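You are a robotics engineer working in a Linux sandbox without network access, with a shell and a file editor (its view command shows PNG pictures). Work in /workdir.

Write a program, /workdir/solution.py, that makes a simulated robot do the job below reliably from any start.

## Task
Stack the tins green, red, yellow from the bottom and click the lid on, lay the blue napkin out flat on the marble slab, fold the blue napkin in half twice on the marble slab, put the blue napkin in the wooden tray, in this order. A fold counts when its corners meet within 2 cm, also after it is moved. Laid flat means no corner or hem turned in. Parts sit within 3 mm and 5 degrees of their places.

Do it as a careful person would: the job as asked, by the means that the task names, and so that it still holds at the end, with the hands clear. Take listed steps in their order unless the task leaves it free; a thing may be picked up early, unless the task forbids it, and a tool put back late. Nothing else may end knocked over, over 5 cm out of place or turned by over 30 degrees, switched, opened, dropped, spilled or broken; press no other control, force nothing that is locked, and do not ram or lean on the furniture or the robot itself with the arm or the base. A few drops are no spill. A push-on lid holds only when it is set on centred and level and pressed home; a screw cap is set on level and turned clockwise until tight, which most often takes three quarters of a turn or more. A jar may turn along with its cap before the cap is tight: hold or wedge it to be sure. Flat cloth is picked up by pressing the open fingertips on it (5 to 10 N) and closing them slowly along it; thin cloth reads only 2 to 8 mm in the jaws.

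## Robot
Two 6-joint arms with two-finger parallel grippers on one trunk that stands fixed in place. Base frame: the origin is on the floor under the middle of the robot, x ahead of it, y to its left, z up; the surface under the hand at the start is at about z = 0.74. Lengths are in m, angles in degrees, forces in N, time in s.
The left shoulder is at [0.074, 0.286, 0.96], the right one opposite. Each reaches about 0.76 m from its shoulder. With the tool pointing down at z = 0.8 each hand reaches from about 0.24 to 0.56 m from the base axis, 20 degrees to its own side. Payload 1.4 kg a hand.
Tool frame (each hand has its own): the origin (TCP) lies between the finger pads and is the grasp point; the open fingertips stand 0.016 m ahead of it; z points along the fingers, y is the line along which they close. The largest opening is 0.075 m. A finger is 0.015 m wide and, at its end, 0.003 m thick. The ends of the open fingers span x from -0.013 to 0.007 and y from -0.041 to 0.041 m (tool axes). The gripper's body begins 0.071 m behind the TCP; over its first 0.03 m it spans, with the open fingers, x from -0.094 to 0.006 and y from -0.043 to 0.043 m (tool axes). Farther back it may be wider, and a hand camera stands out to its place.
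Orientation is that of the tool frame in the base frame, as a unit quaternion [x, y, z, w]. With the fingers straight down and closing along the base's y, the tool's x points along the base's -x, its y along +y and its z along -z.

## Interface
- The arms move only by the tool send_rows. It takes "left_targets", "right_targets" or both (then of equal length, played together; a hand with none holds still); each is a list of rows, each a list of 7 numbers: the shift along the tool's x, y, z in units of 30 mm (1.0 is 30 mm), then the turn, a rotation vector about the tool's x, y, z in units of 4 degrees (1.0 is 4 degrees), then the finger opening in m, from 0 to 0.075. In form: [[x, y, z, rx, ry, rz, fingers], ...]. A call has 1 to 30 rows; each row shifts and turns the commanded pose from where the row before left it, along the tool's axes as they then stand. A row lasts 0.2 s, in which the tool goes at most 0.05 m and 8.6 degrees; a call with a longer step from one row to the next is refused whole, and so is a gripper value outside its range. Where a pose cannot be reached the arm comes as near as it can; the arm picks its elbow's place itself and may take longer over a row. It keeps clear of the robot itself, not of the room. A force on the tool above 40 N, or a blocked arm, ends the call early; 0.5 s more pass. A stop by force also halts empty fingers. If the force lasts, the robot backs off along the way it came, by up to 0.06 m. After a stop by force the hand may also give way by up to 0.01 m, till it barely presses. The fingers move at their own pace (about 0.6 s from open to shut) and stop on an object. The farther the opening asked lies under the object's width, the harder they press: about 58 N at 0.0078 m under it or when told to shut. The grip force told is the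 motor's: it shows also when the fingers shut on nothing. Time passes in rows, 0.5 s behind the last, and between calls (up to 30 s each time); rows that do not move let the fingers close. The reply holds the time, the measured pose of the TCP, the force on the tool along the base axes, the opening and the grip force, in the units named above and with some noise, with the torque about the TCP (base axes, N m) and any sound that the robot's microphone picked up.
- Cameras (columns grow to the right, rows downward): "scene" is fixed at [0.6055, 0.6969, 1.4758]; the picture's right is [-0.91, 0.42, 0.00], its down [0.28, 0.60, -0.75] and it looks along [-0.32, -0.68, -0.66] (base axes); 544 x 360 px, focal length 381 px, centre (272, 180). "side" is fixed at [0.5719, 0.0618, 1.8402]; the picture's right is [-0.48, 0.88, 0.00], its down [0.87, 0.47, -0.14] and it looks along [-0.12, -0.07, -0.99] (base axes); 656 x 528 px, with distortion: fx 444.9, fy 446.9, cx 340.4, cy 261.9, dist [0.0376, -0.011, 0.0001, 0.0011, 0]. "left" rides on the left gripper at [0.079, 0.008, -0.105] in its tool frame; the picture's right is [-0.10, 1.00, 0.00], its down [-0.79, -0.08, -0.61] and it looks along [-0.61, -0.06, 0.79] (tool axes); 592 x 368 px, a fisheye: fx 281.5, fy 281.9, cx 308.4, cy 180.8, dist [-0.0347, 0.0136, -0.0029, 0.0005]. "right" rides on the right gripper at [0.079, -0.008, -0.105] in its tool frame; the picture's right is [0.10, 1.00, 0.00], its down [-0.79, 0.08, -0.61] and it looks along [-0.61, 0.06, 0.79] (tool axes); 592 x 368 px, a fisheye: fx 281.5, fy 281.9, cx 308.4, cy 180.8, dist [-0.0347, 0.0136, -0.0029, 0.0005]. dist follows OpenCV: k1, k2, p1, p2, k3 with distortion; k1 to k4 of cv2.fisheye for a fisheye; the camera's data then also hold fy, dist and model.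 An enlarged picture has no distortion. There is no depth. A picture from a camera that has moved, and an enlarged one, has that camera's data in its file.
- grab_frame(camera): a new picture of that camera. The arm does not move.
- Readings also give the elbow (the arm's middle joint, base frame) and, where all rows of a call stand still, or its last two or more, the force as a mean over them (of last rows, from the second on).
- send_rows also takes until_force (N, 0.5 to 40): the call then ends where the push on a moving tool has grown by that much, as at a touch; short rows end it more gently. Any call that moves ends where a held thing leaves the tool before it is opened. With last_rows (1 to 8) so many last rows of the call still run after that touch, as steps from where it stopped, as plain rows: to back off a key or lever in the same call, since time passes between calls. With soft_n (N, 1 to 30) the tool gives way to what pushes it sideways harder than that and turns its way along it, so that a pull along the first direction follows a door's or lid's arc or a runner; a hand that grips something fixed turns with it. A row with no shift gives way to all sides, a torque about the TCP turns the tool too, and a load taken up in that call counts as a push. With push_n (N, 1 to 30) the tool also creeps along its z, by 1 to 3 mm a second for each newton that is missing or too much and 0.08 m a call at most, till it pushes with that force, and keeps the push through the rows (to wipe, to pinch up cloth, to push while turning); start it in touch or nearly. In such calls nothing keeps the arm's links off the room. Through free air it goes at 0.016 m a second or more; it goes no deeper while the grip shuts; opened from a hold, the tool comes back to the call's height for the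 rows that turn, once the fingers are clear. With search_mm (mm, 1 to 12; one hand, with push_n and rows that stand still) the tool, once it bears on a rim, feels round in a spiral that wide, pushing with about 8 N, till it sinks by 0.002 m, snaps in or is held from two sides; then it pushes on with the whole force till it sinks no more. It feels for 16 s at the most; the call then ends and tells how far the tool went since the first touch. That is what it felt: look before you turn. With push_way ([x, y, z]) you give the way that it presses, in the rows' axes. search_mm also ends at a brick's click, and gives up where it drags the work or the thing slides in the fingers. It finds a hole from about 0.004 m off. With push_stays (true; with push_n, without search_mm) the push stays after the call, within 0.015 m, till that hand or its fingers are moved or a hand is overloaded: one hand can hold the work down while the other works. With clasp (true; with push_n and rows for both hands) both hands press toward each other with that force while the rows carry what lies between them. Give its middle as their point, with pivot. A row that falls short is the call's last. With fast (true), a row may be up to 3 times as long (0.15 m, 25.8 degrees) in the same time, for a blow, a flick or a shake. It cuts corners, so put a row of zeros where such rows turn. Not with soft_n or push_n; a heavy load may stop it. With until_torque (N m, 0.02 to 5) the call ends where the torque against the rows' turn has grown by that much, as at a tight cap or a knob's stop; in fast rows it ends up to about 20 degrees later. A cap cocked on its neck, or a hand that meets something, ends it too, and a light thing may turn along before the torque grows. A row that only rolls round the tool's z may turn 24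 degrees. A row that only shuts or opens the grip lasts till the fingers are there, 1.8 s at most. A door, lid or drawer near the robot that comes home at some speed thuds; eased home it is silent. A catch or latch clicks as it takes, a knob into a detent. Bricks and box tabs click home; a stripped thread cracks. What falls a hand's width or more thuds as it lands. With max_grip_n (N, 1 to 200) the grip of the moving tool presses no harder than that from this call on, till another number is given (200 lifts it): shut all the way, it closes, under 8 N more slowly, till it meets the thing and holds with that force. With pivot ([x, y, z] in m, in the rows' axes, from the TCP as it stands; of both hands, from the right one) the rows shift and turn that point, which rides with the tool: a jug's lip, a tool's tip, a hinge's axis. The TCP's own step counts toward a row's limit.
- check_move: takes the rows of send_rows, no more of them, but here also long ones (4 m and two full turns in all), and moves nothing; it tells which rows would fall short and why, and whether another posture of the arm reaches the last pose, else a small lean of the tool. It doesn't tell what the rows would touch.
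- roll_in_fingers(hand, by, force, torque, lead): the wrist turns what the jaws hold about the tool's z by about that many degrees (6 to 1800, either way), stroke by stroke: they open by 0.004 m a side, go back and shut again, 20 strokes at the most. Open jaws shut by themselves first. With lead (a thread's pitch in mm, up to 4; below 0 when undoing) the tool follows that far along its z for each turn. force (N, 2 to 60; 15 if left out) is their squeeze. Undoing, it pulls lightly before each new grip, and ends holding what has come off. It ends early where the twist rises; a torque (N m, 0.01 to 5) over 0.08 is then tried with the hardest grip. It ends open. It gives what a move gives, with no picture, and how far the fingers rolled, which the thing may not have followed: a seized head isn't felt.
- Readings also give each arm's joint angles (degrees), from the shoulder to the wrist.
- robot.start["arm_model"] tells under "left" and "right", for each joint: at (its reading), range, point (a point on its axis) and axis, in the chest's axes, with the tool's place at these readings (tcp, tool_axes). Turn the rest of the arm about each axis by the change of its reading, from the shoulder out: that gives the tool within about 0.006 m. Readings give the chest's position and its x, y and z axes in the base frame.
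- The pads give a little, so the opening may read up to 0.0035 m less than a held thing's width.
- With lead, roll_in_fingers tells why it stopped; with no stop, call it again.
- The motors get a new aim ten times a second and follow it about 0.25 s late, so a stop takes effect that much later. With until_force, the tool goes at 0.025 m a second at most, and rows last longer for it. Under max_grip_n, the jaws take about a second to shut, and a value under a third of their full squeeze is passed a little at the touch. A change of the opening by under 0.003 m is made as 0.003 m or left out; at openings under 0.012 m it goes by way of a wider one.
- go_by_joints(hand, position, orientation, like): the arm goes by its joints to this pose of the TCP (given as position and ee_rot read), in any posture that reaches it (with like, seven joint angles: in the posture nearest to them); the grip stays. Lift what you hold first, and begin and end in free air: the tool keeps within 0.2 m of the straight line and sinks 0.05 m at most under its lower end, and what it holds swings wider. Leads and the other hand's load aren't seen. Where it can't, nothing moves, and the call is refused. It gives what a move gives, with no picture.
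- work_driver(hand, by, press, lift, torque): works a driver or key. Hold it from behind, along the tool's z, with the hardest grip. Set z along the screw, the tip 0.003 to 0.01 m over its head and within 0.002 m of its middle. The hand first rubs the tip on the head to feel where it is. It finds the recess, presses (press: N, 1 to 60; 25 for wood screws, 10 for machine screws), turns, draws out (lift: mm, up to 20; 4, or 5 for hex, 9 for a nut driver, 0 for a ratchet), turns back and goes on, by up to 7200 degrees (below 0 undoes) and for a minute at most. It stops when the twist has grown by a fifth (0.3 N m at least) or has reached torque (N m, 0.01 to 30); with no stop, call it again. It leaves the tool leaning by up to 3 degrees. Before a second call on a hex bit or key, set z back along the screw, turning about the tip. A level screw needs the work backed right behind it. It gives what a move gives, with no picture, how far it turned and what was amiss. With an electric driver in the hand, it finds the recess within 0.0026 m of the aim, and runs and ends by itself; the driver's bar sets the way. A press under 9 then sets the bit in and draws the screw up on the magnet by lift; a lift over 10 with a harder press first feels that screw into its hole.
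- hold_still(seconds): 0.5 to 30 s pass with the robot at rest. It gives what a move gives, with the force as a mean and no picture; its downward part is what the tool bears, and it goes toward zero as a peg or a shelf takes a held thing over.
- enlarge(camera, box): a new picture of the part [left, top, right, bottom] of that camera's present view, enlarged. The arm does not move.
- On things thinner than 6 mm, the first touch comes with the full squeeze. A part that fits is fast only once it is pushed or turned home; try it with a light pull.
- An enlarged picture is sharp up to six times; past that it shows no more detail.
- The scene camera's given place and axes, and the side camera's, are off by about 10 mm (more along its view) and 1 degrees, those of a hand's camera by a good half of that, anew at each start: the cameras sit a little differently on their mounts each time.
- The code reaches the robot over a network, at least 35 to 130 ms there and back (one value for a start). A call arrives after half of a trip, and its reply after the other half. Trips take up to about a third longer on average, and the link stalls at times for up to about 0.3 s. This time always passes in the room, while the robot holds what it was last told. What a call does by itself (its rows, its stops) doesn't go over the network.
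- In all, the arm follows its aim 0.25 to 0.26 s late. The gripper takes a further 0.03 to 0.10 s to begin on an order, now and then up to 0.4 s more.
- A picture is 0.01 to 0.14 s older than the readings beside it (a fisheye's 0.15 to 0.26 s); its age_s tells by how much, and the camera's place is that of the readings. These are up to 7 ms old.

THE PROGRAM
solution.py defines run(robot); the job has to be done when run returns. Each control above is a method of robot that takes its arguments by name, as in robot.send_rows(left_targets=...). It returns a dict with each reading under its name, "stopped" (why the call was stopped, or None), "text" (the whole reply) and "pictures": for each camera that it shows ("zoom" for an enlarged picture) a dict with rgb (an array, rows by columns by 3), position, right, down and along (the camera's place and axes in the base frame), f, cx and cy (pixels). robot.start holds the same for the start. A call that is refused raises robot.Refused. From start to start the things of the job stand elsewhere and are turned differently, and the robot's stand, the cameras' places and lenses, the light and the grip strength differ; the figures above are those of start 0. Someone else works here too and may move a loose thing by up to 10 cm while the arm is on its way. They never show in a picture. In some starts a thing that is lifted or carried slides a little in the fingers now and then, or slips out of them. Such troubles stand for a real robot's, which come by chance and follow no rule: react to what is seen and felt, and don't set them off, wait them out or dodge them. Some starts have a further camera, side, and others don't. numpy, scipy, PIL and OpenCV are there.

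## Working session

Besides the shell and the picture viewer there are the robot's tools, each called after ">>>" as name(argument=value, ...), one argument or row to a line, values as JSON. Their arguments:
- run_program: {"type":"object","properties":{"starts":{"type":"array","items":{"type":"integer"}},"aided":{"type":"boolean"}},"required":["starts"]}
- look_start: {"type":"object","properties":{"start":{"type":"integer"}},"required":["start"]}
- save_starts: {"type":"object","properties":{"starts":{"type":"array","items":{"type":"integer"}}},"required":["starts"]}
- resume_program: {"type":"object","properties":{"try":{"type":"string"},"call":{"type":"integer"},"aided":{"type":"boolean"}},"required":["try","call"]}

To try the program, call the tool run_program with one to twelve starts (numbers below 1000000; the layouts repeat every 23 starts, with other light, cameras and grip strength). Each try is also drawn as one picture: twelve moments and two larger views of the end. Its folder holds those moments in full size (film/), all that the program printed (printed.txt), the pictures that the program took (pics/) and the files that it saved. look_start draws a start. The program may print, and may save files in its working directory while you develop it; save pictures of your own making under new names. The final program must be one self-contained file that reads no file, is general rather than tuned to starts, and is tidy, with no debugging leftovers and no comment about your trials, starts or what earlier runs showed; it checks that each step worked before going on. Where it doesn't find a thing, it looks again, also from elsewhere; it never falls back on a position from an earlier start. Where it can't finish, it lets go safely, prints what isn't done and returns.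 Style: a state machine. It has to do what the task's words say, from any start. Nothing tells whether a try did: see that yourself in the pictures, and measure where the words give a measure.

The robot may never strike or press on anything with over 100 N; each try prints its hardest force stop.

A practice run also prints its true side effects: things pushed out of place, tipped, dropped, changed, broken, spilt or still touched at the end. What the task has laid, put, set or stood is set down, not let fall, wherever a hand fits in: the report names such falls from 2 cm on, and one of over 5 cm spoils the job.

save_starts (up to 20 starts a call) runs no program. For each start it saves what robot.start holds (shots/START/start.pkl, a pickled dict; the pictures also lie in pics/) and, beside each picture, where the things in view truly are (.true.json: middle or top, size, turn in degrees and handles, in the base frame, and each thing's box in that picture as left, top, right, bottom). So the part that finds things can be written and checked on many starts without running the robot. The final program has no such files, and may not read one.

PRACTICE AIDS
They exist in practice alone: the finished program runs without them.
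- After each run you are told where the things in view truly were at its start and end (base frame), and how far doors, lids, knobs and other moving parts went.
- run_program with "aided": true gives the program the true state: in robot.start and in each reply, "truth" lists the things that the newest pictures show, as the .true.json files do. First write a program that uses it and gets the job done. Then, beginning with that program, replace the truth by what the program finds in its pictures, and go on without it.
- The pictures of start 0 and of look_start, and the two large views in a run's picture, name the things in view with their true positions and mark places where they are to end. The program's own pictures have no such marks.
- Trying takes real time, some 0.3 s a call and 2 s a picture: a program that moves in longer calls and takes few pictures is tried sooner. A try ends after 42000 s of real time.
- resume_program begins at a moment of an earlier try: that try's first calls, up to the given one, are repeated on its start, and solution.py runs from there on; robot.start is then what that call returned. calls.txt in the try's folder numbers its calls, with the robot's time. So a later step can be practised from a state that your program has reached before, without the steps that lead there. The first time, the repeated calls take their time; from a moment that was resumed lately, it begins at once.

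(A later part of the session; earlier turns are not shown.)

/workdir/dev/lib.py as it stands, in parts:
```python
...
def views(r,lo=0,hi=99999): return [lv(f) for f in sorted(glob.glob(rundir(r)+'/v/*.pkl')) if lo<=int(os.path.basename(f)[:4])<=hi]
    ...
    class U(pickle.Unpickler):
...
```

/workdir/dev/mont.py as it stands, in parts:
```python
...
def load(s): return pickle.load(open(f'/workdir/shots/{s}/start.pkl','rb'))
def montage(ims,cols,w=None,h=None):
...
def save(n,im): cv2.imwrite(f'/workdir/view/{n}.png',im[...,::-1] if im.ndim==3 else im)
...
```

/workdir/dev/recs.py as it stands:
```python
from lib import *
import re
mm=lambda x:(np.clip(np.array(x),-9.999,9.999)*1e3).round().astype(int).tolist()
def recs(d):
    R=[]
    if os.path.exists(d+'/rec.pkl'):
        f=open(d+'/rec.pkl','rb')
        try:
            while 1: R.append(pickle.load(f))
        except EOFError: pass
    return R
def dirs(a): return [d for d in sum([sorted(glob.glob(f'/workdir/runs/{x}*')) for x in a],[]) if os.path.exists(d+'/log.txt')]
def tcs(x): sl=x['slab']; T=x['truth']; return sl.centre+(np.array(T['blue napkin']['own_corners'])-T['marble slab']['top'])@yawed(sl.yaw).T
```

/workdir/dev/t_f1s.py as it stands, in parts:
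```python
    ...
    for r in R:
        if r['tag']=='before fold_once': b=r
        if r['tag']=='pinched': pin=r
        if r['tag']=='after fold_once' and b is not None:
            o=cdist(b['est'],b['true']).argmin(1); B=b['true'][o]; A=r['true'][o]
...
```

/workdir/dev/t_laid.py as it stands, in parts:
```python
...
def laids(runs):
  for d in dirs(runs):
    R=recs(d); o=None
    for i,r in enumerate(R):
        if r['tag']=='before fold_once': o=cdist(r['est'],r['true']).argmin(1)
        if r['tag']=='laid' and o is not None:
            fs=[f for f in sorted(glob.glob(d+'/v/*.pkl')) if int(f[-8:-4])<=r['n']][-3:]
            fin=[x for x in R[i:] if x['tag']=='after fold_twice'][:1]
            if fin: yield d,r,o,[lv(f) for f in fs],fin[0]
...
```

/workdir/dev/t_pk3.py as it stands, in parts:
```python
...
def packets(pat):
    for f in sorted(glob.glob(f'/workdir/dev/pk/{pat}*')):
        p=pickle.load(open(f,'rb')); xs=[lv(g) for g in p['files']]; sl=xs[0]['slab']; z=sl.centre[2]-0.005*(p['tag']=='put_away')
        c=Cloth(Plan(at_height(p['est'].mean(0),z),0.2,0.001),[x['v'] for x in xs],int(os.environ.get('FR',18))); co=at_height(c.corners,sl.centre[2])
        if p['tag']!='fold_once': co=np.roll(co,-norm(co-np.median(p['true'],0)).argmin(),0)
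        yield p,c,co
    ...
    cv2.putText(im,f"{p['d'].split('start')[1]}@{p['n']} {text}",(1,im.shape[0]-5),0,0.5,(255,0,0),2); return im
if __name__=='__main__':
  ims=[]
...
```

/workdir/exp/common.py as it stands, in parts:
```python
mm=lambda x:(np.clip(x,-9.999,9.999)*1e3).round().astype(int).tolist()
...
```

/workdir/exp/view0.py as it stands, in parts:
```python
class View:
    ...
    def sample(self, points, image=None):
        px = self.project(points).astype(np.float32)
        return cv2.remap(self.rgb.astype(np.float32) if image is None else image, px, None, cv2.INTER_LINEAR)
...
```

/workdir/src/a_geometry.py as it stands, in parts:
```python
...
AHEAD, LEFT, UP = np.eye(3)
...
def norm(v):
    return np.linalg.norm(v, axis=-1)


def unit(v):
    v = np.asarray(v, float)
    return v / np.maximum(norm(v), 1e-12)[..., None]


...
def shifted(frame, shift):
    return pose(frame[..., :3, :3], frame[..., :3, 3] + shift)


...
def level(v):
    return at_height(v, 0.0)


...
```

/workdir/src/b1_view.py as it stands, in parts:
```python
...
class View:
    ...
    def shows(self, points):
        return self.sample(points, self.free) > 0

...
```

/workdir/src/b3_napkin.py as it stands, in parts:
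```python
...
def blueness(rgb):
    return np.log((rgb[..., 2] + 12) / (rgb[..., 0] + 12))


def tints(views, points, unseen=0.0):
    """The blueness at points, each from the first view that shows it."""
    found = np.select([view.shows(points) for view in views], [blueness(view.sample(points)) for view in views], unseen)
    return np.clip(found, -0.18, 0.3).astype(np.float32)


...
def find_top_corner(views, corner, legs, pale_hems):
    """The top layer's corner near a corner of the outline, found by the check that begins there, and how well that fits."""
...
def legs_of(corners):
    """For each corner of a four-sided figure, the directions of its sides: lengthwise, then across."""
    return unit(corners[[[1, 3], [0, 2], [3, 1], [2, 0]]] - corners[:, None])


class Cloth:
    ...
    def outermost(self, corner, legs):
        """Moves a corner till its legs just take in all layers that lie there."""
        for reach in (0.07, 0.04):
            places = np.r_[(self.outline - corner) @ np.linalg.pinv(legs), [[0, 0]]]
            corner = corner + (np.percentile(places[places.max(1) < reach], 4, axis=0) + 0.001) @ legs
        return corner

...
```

```bash
cd /workdir/dev; cat > t_sc.py <<'EOF'
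from t_pk3 import *
def scene_of(p):
    for f in sorted(glob.glob(p['d']+'/v/*.pkl')):
        if p['n']<int(f[-8:-4])<=p['n']+14:
            x=lv(f)
            if x['tag']=='scene '+p['tag']: return x
def pairs(pat):
    for p,c,co in packets(pat):
        legs=legs_of(co)[0]; b=c.outermost(co[0],legs); f,fit=find_top_corner(c.views,b,legs,p['pale'][0]); x=scene_of(p); T=p['true']
        if x and norm(level(f-b))<0.016 and fit>0.72 and cdist(T,T).max()<0.1: yield p,c,b,legs,f,fit,x
def align(c,v,b,legs):
    steps=np.arange(-45,200)/1000; P=b+0.004*UP+np.dstack(np.meshgrid(steps,steps))@legs
    a=cv2.GaussianBlur(tints(c.views,P,-0.18),(0,0),1.5); s=cv2.GaussianBlur(np.clip(blueness(v.sample(P)),-.3,.4).astype(np.float32),(0,0),1.5)
    m=cv2.matchTemplate(s,a[30:-30,30:-30],cv2.TM_CCOEFF_NORMED); i=np.unravel_index(m.argmax(),m.shape); v.frame=shifted(v.frame,P[30,30]-P[i]); return m.max()
if __name__=='__main__':
  ims=[]
  for p,c,b,legs,f,fit,x in pairs(sys.argv[1]):
    T=p['true']; v=x['v']; q=align(c,v,b,legs); q=align(c,v,b,legs); s=0.0004
    P=b+0.002*UP+np.dstack(np.meshgrid(np.arange(0.05,-0.015,-s),np.arange(-0.015,0.05,s)))@legs[::-1]
    im=np.hstack([u8(c.views[0].sample(P)*1.15),u8(v.sample(P)*1.15)])
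    cv2.putText(im,f"{p['d'].split('start')[1]}@{p['n']} t{mm(cdist(T,T).max())} z{mm(T[:2,2]-b[2])} fit{fit:.2f} {q:.2f}",(1,im.shape[0]-5),0,0.45,(255,0,0),1); ims.append((T[:,2].max(),im))
  print(len(ims)); save('v',montage([i for _,i in sorted(ims,key=lambda x:x[0])],5))
EOF
timeout 400 python t_sc.py fold_twice 2>&1 | tail -3
```

```text
38
```

View /workdir/view/v.png

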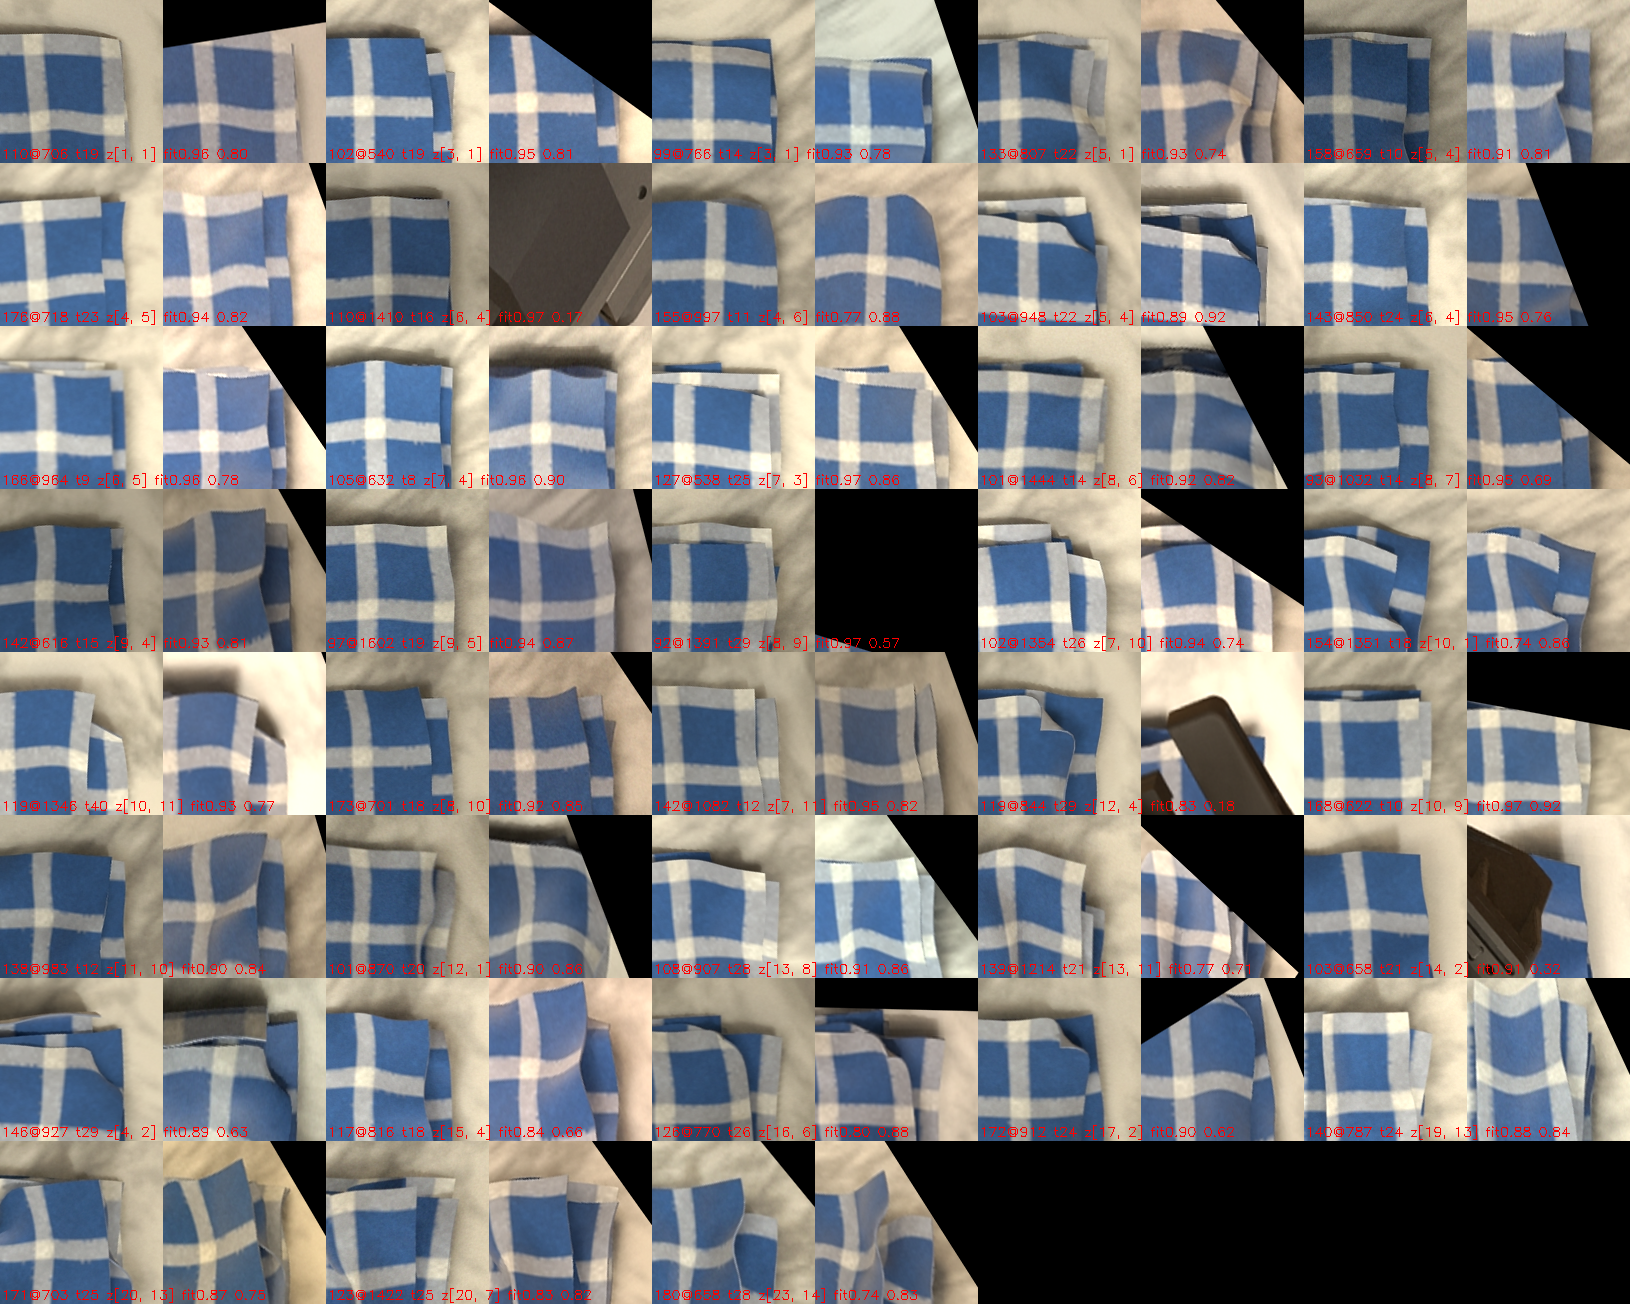

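```bash
cd /workdir/dev; cat > t_st.py <<'EOF'
from t_pk3 import *
def height(a,b,corner,legs,lo=-4,hi=15):
    steps=np.arange(2*lo,2*hi)/2000; patch=corner+np.dstack(np.meshgrid(steps,steps))@legs
    rises=np.arange(-8,30)/1000; ray=(a.eye-patch)/(a.eye-patch)[...,2:]
    side=unit(np.cross(UP,unit(b.eye-corner)/unit(b.eye-corner)[2]-ray[0,0]))
    ref=cv2.GaussianBlur(a.sample(patch),(0,0),1.2)
    S=np.array([[cv2.matchTemplate(cv2.GaussianBlur(b.sample(patch+r*ray+o*side),(0,0),1.2),ref,cv2.TM_CCOEFF_NORMED)[0,0] for o in (-.002,-.001,0,.001,.002)] for r in rises])
    i=np.unravel_index(S.argmax(),S.shape); return rises[i[0]],S.max(),i[1]-2
out=[]
for pat in ('fold_twice','put_away'):
  for p,c,co in packets(pat):
    legs=legs_of(co)[0]; b=c.outermost(co[0],legs); f,fit=find_top_corner(c.views,b,legs,p['pale'][0]); T=p['true']
    if norm(level(f-b))>0.016 or fit<0.72 or cdist(T,T).max()>0.1 or len(c.views)<2: continue
    tan=lambda v:level((v.eye-f)/(v.eye-f)[2]); o=max(c.views[1:],key=lambda v:norm(tan(v)-tan(c.views[0]))*v.shows(f[None])[0])
    z,q,off=height(c.views[0],o,f,legs); out.append((norm(tan(o)-tan(c.views[0])),pat[0],f"{p['d'].split('start')[1]}@{p['n']}",mm(T[0,2]-b[2]),mm(z+0.002),round(float(q),2),off,round(float(fit),2),mm(cdist(T,T).max())))
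for o in sorted(out): print(f'{o[0]:.2f}',*o[1:],end=' | ')
EOF
timeout 400 python t_st.py 2>&1 | tail -3
```

```text
0.06 p 101@1489 0 -3 0.99 0 0.93 7 | 0.08 p 176@760 6 8 1.0 0 0.94 21 | 0.10 f 140@787 19 17 0.98 0 0.88 24 | 0.10 p 172@951 16 6 0.98 1 0.89 22 | 0.13 f 139@1214 13 5 0.98 0 0.77 21 | 0.13 p 168@662 2 -6 0.99 0 0.96 7 | 0.16 p 142@654 1 -4 0.98 2 0.89 16 | 0.20 f 171@703 20 11 0.94 1 0.87 25 | 0.21 p 101@918 7 13 0.93 0 0.79 20 | 0.21 p 166@1004 0 -6 0.93 1 0.95 11 | 0.22 p 110@1450 0 0 0.94 2 0.96 15 | 0.22 p 146@966 -1 -4 0.99 1 0.85 33 | 0.22 p 139@1266 -3 -5 0.97 1 0.87 20 | 0.25 p 127@582 2 -2 0.98 1 0.94 20 | 0.25 f 155@997 4 4 0.98 1 0.77 11 | 0.26 p 110@746 -3 1 0.98 1 0.93 20 | 0.26 f 138@983 11 12 0.95 0 0.9 12 | 0.26 p 97@1642 5 1 0.99 0 0.94 16 | 0.26 f 168@622 10 4 0.98 1 0.97 10 | 0.28 f 119@844 12 11 0.82 0 0.83 29 | 0.29 f 154@1351 10 12 0.97 0 0.74 18 | 0.29 p 142@1121 -1 0 0.98 0 0.93 13 | 0.31 p 155@1050 -1 -1 0.96 0 0.88 7 | 0.31 f 133@807 5 10 0.98 0 0.93 22 | 0.32 p 92@1437 1 6 0.98 0 0.94 28 | 0.32 f 142@1082 7 8 0.97 0 0.95 12 | 0.32 f 117@816 15 12 0.9 0 0.84 18 | 0.33 f 143@850 6 4 0.92 0 0.95 24 | 0.34 f 173@701 8 8 0.93 0 0.92 18 | 0.34 f 92@1391 8 9 0.96 1 0.97 29 | 0.35 p 129@969 -4 4 0.93 1 0.74 48 | 0.35 f 119@1346 10 9 0.96 0 0.93 40 | 0.35 p 138@1026 3 6 0.98 0 0.88 16 | 0.35 f 101@870 12 7 0.86 -1 0.9 20 | 0.37 p 171@811 15 4 0.93 1 0.8 25 | 0.37 p 108@950 8 5 0.94 1 0.85 26 | 0.38 f 172@912 17 7 0.74 1 0.9 24 | 0.39 p 140@830 6 4 0.97 0 0.83 24 | 0.40 f 166@964 6 6 0.98 -2 0.96 9 | 0.41 f 123@1422 20 19 0.8 2 0.83 25 | 0.43 f 127@538 7 4 0.95 0 0.97 25 | 0.44 f 101@1444 8 8 0.84 -1 0.92 14 | 0.45 f 99@766 3 2 0.89 1 0.93 14 | 0.45 f 176@718 4 6 0.96 0 0.94 23 | 0.45 f 102@1354 7 6 0.77 -2 0.94 26 | 0.46 f 103@658 14 12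 0.94 0 0.91 21 | 0.47 p 173@753 1 1 0.87 1 0.84 16 | 0.47 f 103@948 5 10 0.77 0 0.89 22 | 0.48 f 97@1602 9 6 0.55 1 0.94 19 | 0.49 f 93@1032 8 9 0.95 0 0.95 14 | 0.50 f 110@706 1 5 0.93 -1 0.96 19 | 0.53 f 142@616 9 5 0.77 0 0.93 15 | 0.54 f 146@927 4 7 0.98 0 0.89 29 | 0.58 f 108@907 13 13 0.79 -1 0.91 28 | 0.58 f 102@540 3 4 0.9 1 0.95 19 | 0.63 f 126@770 16 10 0.53 0 0.8 26 | 0.67 f 158@659 5 6 0.94 -1 0.91 10 | 0.68 f 110@1410 6 8 0.58 2 0.97 16 | 0.82 f 105@632 7 5 0.64 -2 0.96 8 | 
```

```bash
cd /workdir/dev; cat > t_all3.py <<'EOF'
from recs import *
A=[q for q in pickle.load(open('all.pkl','rb')) if q['t3']<0.045 and q['fit']>0.7]; np.set_printoptions(precision=2,suppress=True,linewidth=170)
F=dict(u=lambda q:q['unc']-.022,W=lambda q:q['W']-.16,L=lambda q:q['L']-.16,fx=lambda q:q['f'][0],fy=lambda q:q['f'][1],
 nl=lambda q:q['f1'][0]['f'][0],nx=lambda q:q['f1'][0]['f'][1],fl=lambda q:q['f1'][1]['f'][0],fxx=lambda q:q['f1'][1]['f'][1],nw=lambda q:q['f1'][0]['width']-.157,fw=lambda q:q['f1'][1]['width']-.157,fg=lambda q:q['f1'][1]['gap'],ng=lambda q:q['f1'][0]['gap'])
def reg(name,y,cols):
    Y=np.array([y(q) for q in A])*1e3; X=np.array([[1e-3]+[F[c](q) for c in cols] for q in A])*1e3
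    w=np.linalg.lstsq(X,Y,rcond=None)[0]; H=np.diag(X@np.linalg.inv(X.T@X)@X.T); print(name,cols,w,'loo',((Y-X@w)/(1-H)).std().round(1),'of',Y.std().round(1))
print(len(A))
for c in (['W'],['W','fw'],['W','fw','fxx'],['W','fw','fx'],['W','fw','fg']): reg('low lat',lambda q:q['T'][2:,0].max(),c)
for c in (['u'],['L'],['u','L'],['u','L','fl'],['u','fl'],['u','L','fl','fy']): reg('low len',lambda q:q['T'][2:,1].max(),c)
for c in (['nx'],['nx','fx'],['nx','nw','fx'],['nx','W']): reg('sec lat',lambda q:q['T'][1,0],c)
for c in (['fy'],['fy','nl','fl'],['fy','u']): reg('sec len',lambda q:q['T'][1,1],c)
for c in (['fxx','fw'],): reg('far lat',lambda q:q['f1'][1]['true'][1],c)
for c in (['nx','nw'],): reg('near lat',lambda q:q['f1'][0]['true'][1],c)
for c in (['nl','fl'],): reg('far len',lambda q:q['f1'][1]['true'][0],c); reg('near len',lambda q:q['f1'][0]['true'][0],c)
EOF
python t_all3.py
```

```text
30
low lat ['W'] [8.76 0.9 ] loo 5.0 of 6.0
low lat ['W', 'fw'] [ 8.7   0.91 -0.01] loo 5.2 of 6.0
low lat ['W', 'fw', 'fxx'] [ 8.88  0.91 -0.02 -0.13] loo 5.3 of 6.0
low lat ['W', 'fw', 'fx'] [ 8.99  0.92 -0.09 -0.3 ] loo 5.1 of 6.0
low lat ['W', 'fw', 'fg'] [6.39 0.86 0.07 0.53] loo 5.3 of 6.0
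low len ['u'] [11.7  -0.61] loo 7.9 of 9.2
low len ['L'] [12.92  1.39] loo 6.4 of 9.2
low len ['u', 'L'] [12.4  -0.37  1.15] loo 5.7 of 9.2
low len ['u', 'L', 'fl'] [ 9.87 -0.42  0.99  0.65] loo 5.5 of 9.2
low len ['u', 'fl'] [ 6.76 -0.64  1.33] loo 7.3 of 9.2
low len ['u', 'L', 'fl', 'fy'] [10.15 -0.4   1.    0.67 -0.04] loo 5.7 of 9.2
sec lat ['nx'] [4.85 1.  ] loo 5.1 of 6.3
sec lat ['nx', 'fx'] [4.16 1.07 0.17] loo 5.1 of 6.3
sec lat ['nx', 'nw', 'fx'] [ 0.68  1.23 -0.64  0.2 ] loo 4.9 of 6.3
sec lat ['nx', 'W'] [4.04 1.03 0.54] loo 5.2 of 6.3
sec len ['fy'] [2.78 0.08] loo 5.3 of 4.9
sec len ['fy', 'nl', 'fl'] [ 2.57  0.28  0.2  -0.56] loo 5.5 of 4.9
sec len ['fy', 'u'] [ 5.62 -0.18  0.32] loo 4.8 of 4.9
far lat ['fxx', 'fw'] [-6.11  1.27 -0.34] loo 5.7 of 7.3
near lat ['nx', 'nw'] [-4.37  1.34 -0.37] loo 7.6 of 8.8
far len ['nl', 'fl'] [-1.2  -0.64  1.26] loo 4.0 of 5.9
near len ['nl', 'fl'] [ 2.02  0.3  -1.21] loo 5.4 of 6.3
```

```bash
cd /workdir/dev; cat > t_f1t.py <<'EOF'
from recs import *
s=lambda x:str(mm(x)).replace(' ','')
A=pickle.load(open('all.pkl','rb'))
print([(('S' if q['side'] else 'U'),mm(q['unc']),mm(q['laid'][2:,0].max())) for q in A])
X=[]
for d in dirs(['226','235']):
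    R=recs(d); b=None
    for r in R:
        if r['tag']=='before fold_once': b=r
        if r['tag']=='after fold_once' and b is not None:
            o=cdist(b['est'],b['true']).argmin(1); B=b['true'][o]; A=r['true'][o]; E=b['est']
            along=unit(level(A[2]+A[3]-A[0]-A[1])); back=np.cross(UP,along)
            near=np.array([(A[1]-A[0])@back,(A[1]-A[0])@along]); far=np.array([(A[2]-A[3])@back,-(A[2]-A[3])@along])
            dg=norm(level(B[2]-B[0]))-norm(level(B[3]-B[1])); de=norm(E[2]-E[0])-norm(E[3]-E[1])
            inw=((B-E)*unit(level(E.mean(0)-E))).sum(1)
            print(d.split('start')[1],b['n'],'dg',mm(dg),mm(de),'in',s(inw),'z',s(B[:,2]-B[:,2].min()),'near',s(near),'far',s(far),'e',mm(r['r']))
EOF
python t_f1t.py
```

```text
[('U', 24, 23), ('U', 9, 12), ('U', 15, 15), ('U', 11, 2), ('S', 49, 44), ('S', 23, 22), ('S', 6, 9), ('S', 24, 28), ('U', 31, 30), ('U', 7, 8), ('U', 6, 13), ('U', 24, 33), ('U', 27, 29), ('U', 21, 21), ('U', 25, 24), ('U', 14, 14), ('U', 18, 15), ('S', 6, 6), ('S', 5, 14), ('U', 31, 29), ('S', 6, 11), ('U', 19, 18), ('U', 18, 16), ('U', 18, 20), ('U', 28, 28), ('U', 22, 21), ('S', 23, 24), ('S', 32, 31), ('S', 27, 25), ('S', 35, 36), ('S', 14, 18), ('S', 27, 27), ('S', 25, 22), ('S', 17, 24), ('U', 19, 21), ('U', 21, 22)]
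138 823 dg 7 -2 in [-1,5,2,6] z [0,4,4,9] near [0,2] far [2,-3] e 11
139 485 dg -9 -6 in [-1,0,5,0] z [0,0,0,7] near [3,-8] far [4,5] e 3
139 1058 dg 4 3 in [-3,0,4,2] z [3,2,2,0] near [15,-5] far [-7,6] e 12
140 552 dg -4 -1 in [-3,-2,6,2] z [0,9,7,0] near [2,7] far [1,-1] e 14
140 1085 dg -14 -11 in [1,4,5,-1] z [5,7,3,0] near [-6,-3] far [-9,11] e 30
142 461 dg 10 -6 in [0,7,-3,6] z [0,10,0,9] near [3,0] far [-6,-5] e 5
142 926 dg 0 -1 in [0,1,4,4] z [0,0,0,3] near [1,-2] far [-2,2] e 4
143 651 dg 8 0 in [1,6,0,3] z [4,1,1,0] near [-1,0] far [-18,3] e 9
143 1168 dg -9 -5 in [1,5,8,0] z [5,2,14,0] near [-4,-9] far [2,5] e 17
143 1355 dg -20 -4 in [7,7,9,-7] z [9,4,14,0] near [17,-13] far [19,15] e 22
145 395 dg 4 3 in [-1,-1,0,1] z [2,0,0,6] near [7,-6] far [-3,10] e 16
145 670 dg 11 5 in [-1,6,4,3] z [0,12,2,0] near [4,9] far [-2,-4] e 34
145 1124 dg -19 -3 in [-1,-2,19,4] z [0,0,21,13] near [11,-14] far [21,19] e 33
146 382 dg 2 3 in [1,1,1,0] z [0,0,4,0] near [8,-9] far [12,9] e 15
146 534 dg 0 3 in [2,3,0,-3] z [0,0,3,0] near [-2,4] far [18,-5] e 17
146 779 dg -4 -5 in [3,5,0,0] z [0,2,1,0] near [-23,1] far [8,-4] e 12
147 593 dg -6 -1 in [0,0,2,-4] z [0,0,1,0] near [1,6] far [20,-7] e 19
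147 1307 dg -2 -4 in [1,4,7,6] z [0,0,8,16] near [15,-9] far [6,9] e 13
149 373 dg 13 -1 in [0,8,-2,2] z [0,11,0,0] near [-5,14] far [-27,-1] e 18
149 883 dg -11 -3 in [2,-2,4,0] z [14,6,0,0] near [-2,-5] far [-10,5] e 5
154 819 dg 6 -3 in [-1,6,0,2] z [1,14,0,0] near [14,2] far [-12,1] e 29
154 1187 dg -5 -11 in [2,4,3,7] z [9,1,0,10] near [-9,-6] far [-5,4] e 7
155 593 dg -32 -14 in [8,0,10,0] z [0,0,13,0] near [-1,-11] far [32,-10] e 16
155 823 dg 3 9 in [2,0,5,1] z [0,0,7,0] near [-6,7] far [10,-11] e 11
158 485 dg -6 -6 in [0,2,3,0] z [0,7,6,0] near [-2,-6] far [-3,5] e 4
158 955 dg -13 -13 in [-2,2,4,1] z [0,0,3,7] near [18,-10] far [8,13] e 19
158 1241 dg -7 -5 in [-3,-5,5,6] z [1,5,0,0] near [-3,-7] far [-14,3] e 6
161 714 dg -8 -6 in [1,-1,2,1] z [7,0,0,0] near [12,-10] far [-4,10] e 14
165 479 dg -4 -1 in [1,2,1,-2] z [0,0,0,0] near [-14,-3] far [-11,3] e 31
165 944 dg -18 -13 in [1,3,6,0] z [0,0,11,0] near [-11,-2] far [7,6] e 5
166 614 dg -3 3 in [3,-1,7,4] z [7,0,8,0] near [21,-17] far [-9,9] e 22
166 785 dg 7 -5 in [2,1,-2,11] z [0,0,0,11] near [-1,-4] far [-4,-5] e 7
168 446 dg 10 2 in [-3,0,0,5] z [0,0,0,0] near [-3,6] far [-6,-5] e 4
168 979 dg -15 -6 in [2,8,17,1] z [1,7,5,0] near [-22,9] far [8,2] e 12
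169 653 dg -22 -16 in [3,2,5,-1] z [0,4,13,0] near [9,-12] far [18,23] e 37
171 499 dg 5 5 in [3,2,0,0] z [3,0,0,4] near [2,14] far [-2,0] e 13
172 472 dg 14 -4 in [-1,9,-1,7] z [0,10,0,9] near [5,4] far [0,-2] e 5
172 767 dg -4 -2 in [3,2,3,3] z [8,0,3,0] near [0,-3] far [-1,2] e 3
173 550 dg -3 -1 in [2,2,0,-1] z [1,0,0,1] near [-1,-2] far [-5,6] e 3
173 996 dg 1 3 in [4,5,2,-1] z [0,7,1,0] near [1,-1] far [13,0] e 14
176 547 dg -7 -5 in [0,2,3,-2] z [0,0,0,0] near [-1,-6] far [-11,10] e 9
178 619 dg 6 5 in [0,2,2,1] z [0,0,3,0] near [-14,10] far [-3,-5] e 9
180 492 dg 10 2 in [1,5,-4,0] z [0,0,0,1] near [1,9] far [-3,-2] e 8
```

```bash
cd /workdir/dev; cat > t_pk7.py <<'EOF'
from recs import *
rows=pickle.load(open('rows.pkl','rb')); U={q['name']:q['unc'] for q in pickle.load(open('all.pkl','rb'))}
for r in rows:
    s,n=r['name'].split('@'); p=pickle.load(open(glob.glob(f"pk/{r['pat']}_*start{s}_{n}.pkl")[0],'rb')); co=p['est']; co=np.roll(co,-norm(co-np.median(p['true'],0)).argmin(),0)
    r['sides']=norm(np.roll(co,-1,0)-co); r['u']=U.get(r['name'],np.nan)
G=[r for r in rows if r['t3']<0.045 and r['fit']>0.7]
for pat in ('fold_twice','put_away'):
  g=[r for r in G if r['pat']==pat]
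  for name,y,xs in (('lat',0,{'W':lambda r:r['W'],'s0':lambda r:r['sides'][0],'s2':lambda r:r['sides'][2]}),('len',1,{'L':lambda r:r['L'],'s3':lambda r:r['sides'][3],'s1':lambda r:r['sides'][1],'s13':lambda r:r['sides'][1::2].mean()})):
    for k,f in xs.items():
        X=np.array([f(r) for r in g])*1e3-160; Y=np.array([r['T'][2:,y].max() for r in g])*1e3; w=np.polyfit(X,Y,1); print(pat,len(g),name,k,w.round(2),(Y-np.polyval(w,X)).std().round(1),Y.std().round(1))
  for r in sorted((r for r in g if r['e']<0.0145),key=lambda r:r['e']): print(' ',r['name'],'e',mm(r['e']),'t',mm(r['t']),mm(r['t3']),'sides',mm(r['sides']),'u',r['u'],'low',mm(r['T'][2:].max(0)))
EOF
python t_pk7.py; grep -n "def flap_pose" -A16 ../src/*.py
```

```text
fold_twice 44 lat W [1.   8.63] 5.2 6.6
fold_twice 44 lat s0 [ 0.59 10.3 ] 5.7 6.6
fold_twice 44 lat s2 [-0.74  9.26] 6.3 6.6
fold_twice 44 len L [ 1.42 13.14] 5.8 8.6
fold_twice 44 len s3 [ 1.04 14.24] 6.5 8.6
fold_twice 44 len s1 [ 0.37 14.05] 8.4 8.6
fold_twice 44 len s13 [ 1.28 16.83] 6.9 8.6
  110@1410 e 2 t 16 16 sides [157, 148, 155, 156] u nan low [15, 4]
  105@632 e 4 t 5 8 sides [160, 155, 161, 156] u nan low [4, 0]
  133@807 e 5 t 22 22 sides [156, 163, 160, 154] u 0.007 low [10, 20]
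  99@766 e 5 t 14 14 sides [165, 156, 156, 158] u nan low [14, 5]
  103@658 e 6 t 17 21 sides [157, 143, 158, 158] u nan low [12, 7]
  168@622 e 6 t 7 10 sides [159, 160, 161, 161] u 0.032 low [3, 9]
  110@706 e 7 t 19 19 sides [158, 144, 163, 160] u nan low [3, 20]
  97@1602 e 7 t 17 19 sides [161, 155, 156, 159] u nan low [16, 11]
  142@616 e 7 t 15 15 sides [160, 155, 166, 158] u 0.014 low [7, 15]
  101@1444 e 8 t 13 14 sides [158, 155, 159, 154] u nan low [1, 10]
  166@964 e 8 t 9 9 sides [155, 151, 159, 154] u 0.023 low [8, 9]
  142@1082 e 8 t 9 12 sides [164, 150, 158, 165] u 0.018 low [10, 12]
  92@1391 e 9 t 29 29 sides [166, 155, 161, 152] u nan low [29, 15]
  102@540 e 9 t 18 19 sides [167, 157, 155, 157] u nan low [13, 3]
  101@870 e 10 t 20 20 sides [156, 163, 163, 155] u nan low [4, 18]
  143@850 e 10 t 24 24 sides [153, 158, 158, 167] u 0.006 low [10, 27]
  176@718 e 11 t 23 23 sides [156, 158, 158, 156] u 0.017 low [20, 11]
  138@983 e 11 t 6 12 sides [162, 157, 160, 157] u 0.024 low [8, 3]
  127@538 e 12 t 24 25 sides [160, 157, 157, 161] u 0.006 low [4, 24]
  172@912 e 12 t 19 24 sides [150, 159, 161, 162] u 0.014 low [5, 17]
  158@659 e 12 t 10 10 sides [163, 155, 157, 154] u 0.018 low [8, 9]
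  140@787 e 12 t 16 24 sides [166, 152, 157, 144] u 0.025 low [10, 3]
  173@701 e 12 t 16 18 sides [161, 155, 156, 160] u 0.027 low [8, 8]
  108@907 e 13 t 27 28 sides [157, 144, 161, 160] u nan low [4, 26]
  93@1032 e 14 t 14 14 sides [157, 158, 161, 155] u nan low [2, 13]
  171@703 e 14 t 22 25 sides [159, 158, 158, 149] u 0.027 low [2, 2]
  103@948 e 14 t 22 22 sides [160, 147, 156, 162] u nan low [19, 8]
put_away 34 lat W [0.89 5.94] 5.8 7.0
put_away 34 lat s0 [0.61 6.76] 5.9 7.0
put_away 34 lat s2 [-0.19  7.93] 7.0 7.0
put_away 34 len L [0.98 6.85] 7.3 9.1
put_away 34 len s3 [0.72 7.06] 7.5 9.1
put_away 34 len s1 [0.02 9.14] 9.1 9.1
put_away 34 len s13 [ 0.97 11.18] 8.0 9.1
  110@1450 e 2 t 15 15 sides [154, 153, 161, 152] u nan low [9, -1]
  168@662 e 3 t 6 7 sides [156, 157, 159, 156] u nan low [1, 5]
  97@1642 e 6 t 13 16 sides [167, 156, 156, 155] u nan low [12, 2]
  166@1004 e 6 t 11 11 sides [154, 150, 156, 157] u nan low [6, 6]
  101@1489 e 7 t 7 7 sides [158, 155, 156, 158] u nan low [-2, 3]
  176@760 e 7 t 21 21 sides [162, 160, 159, 156] u nan low [16, 7]
  92@1437 e 7 t 28 28 sides [164, 156, 154, 154] u nan low [27, 13]
  155@1050 e 8 t 7 7 sides [155, 151, 157, 155] u nan low [5, 6]
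  142@1121 e 11 t 13 13 sides [164, 156, 152, 163] u nan low [9, 3]
  172@951 e 11 t 17 22 sides [153, 159, 161, 165] u nan low [-1, 16]
  127@582 e 14 t 20 20 sides [161, 150, 150, 159] u nan low [1, 16]
../src/e_cloth.py:36:def flap_pose(tip, onward, side, slant, angle):
../src/e_cloth.py-37-    """The pose of a hand, its camera to one side, that took cloth at a slant to the onward direction and has turned it over by an angle."""
../src/e_cloth.py-38-    upright = hand_pose(tip, bearing(onward) + side * np.pi / 2, np.clip(slant, -1, 1), bearing(onward) + np.pi / 2)
../src/e_cloth.py-39-    return pose(turn((angle - np.pi / 2)[..., None] * np.cross(UP, onward)) @ upright[..., :3, :3], tip)
../src/e_cloth.py-40-
../src/e_cloth.py-41-
../src/e_cloth.py-42-class ClothHands:
../src/e_cloth.py-43-    """Pinching cloth up, carrying it and letting it go, with one hand or both."""
../src/e_cloth.py-44-
../src/e_cloth.py-45-    def __init__(self, rig):
../src/e_cloth.py-46-        self.rig = rig
../src/e_cloth.py-47-        self.holders, self.misses = [], 0
../src/e_cloth.py-48-
../src/e_cloth.py-49-    # ------------------------------------------------------------ planning
../src/e_cloth.py-50-
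../src/e_cloth.py-51-    def pinch_options(self, arm, bite, other_balls):
../src/e_cloth.py-52-        """The cheapest hand poses for a bite, the outer fingertip a little the lower, and their costs."""
```

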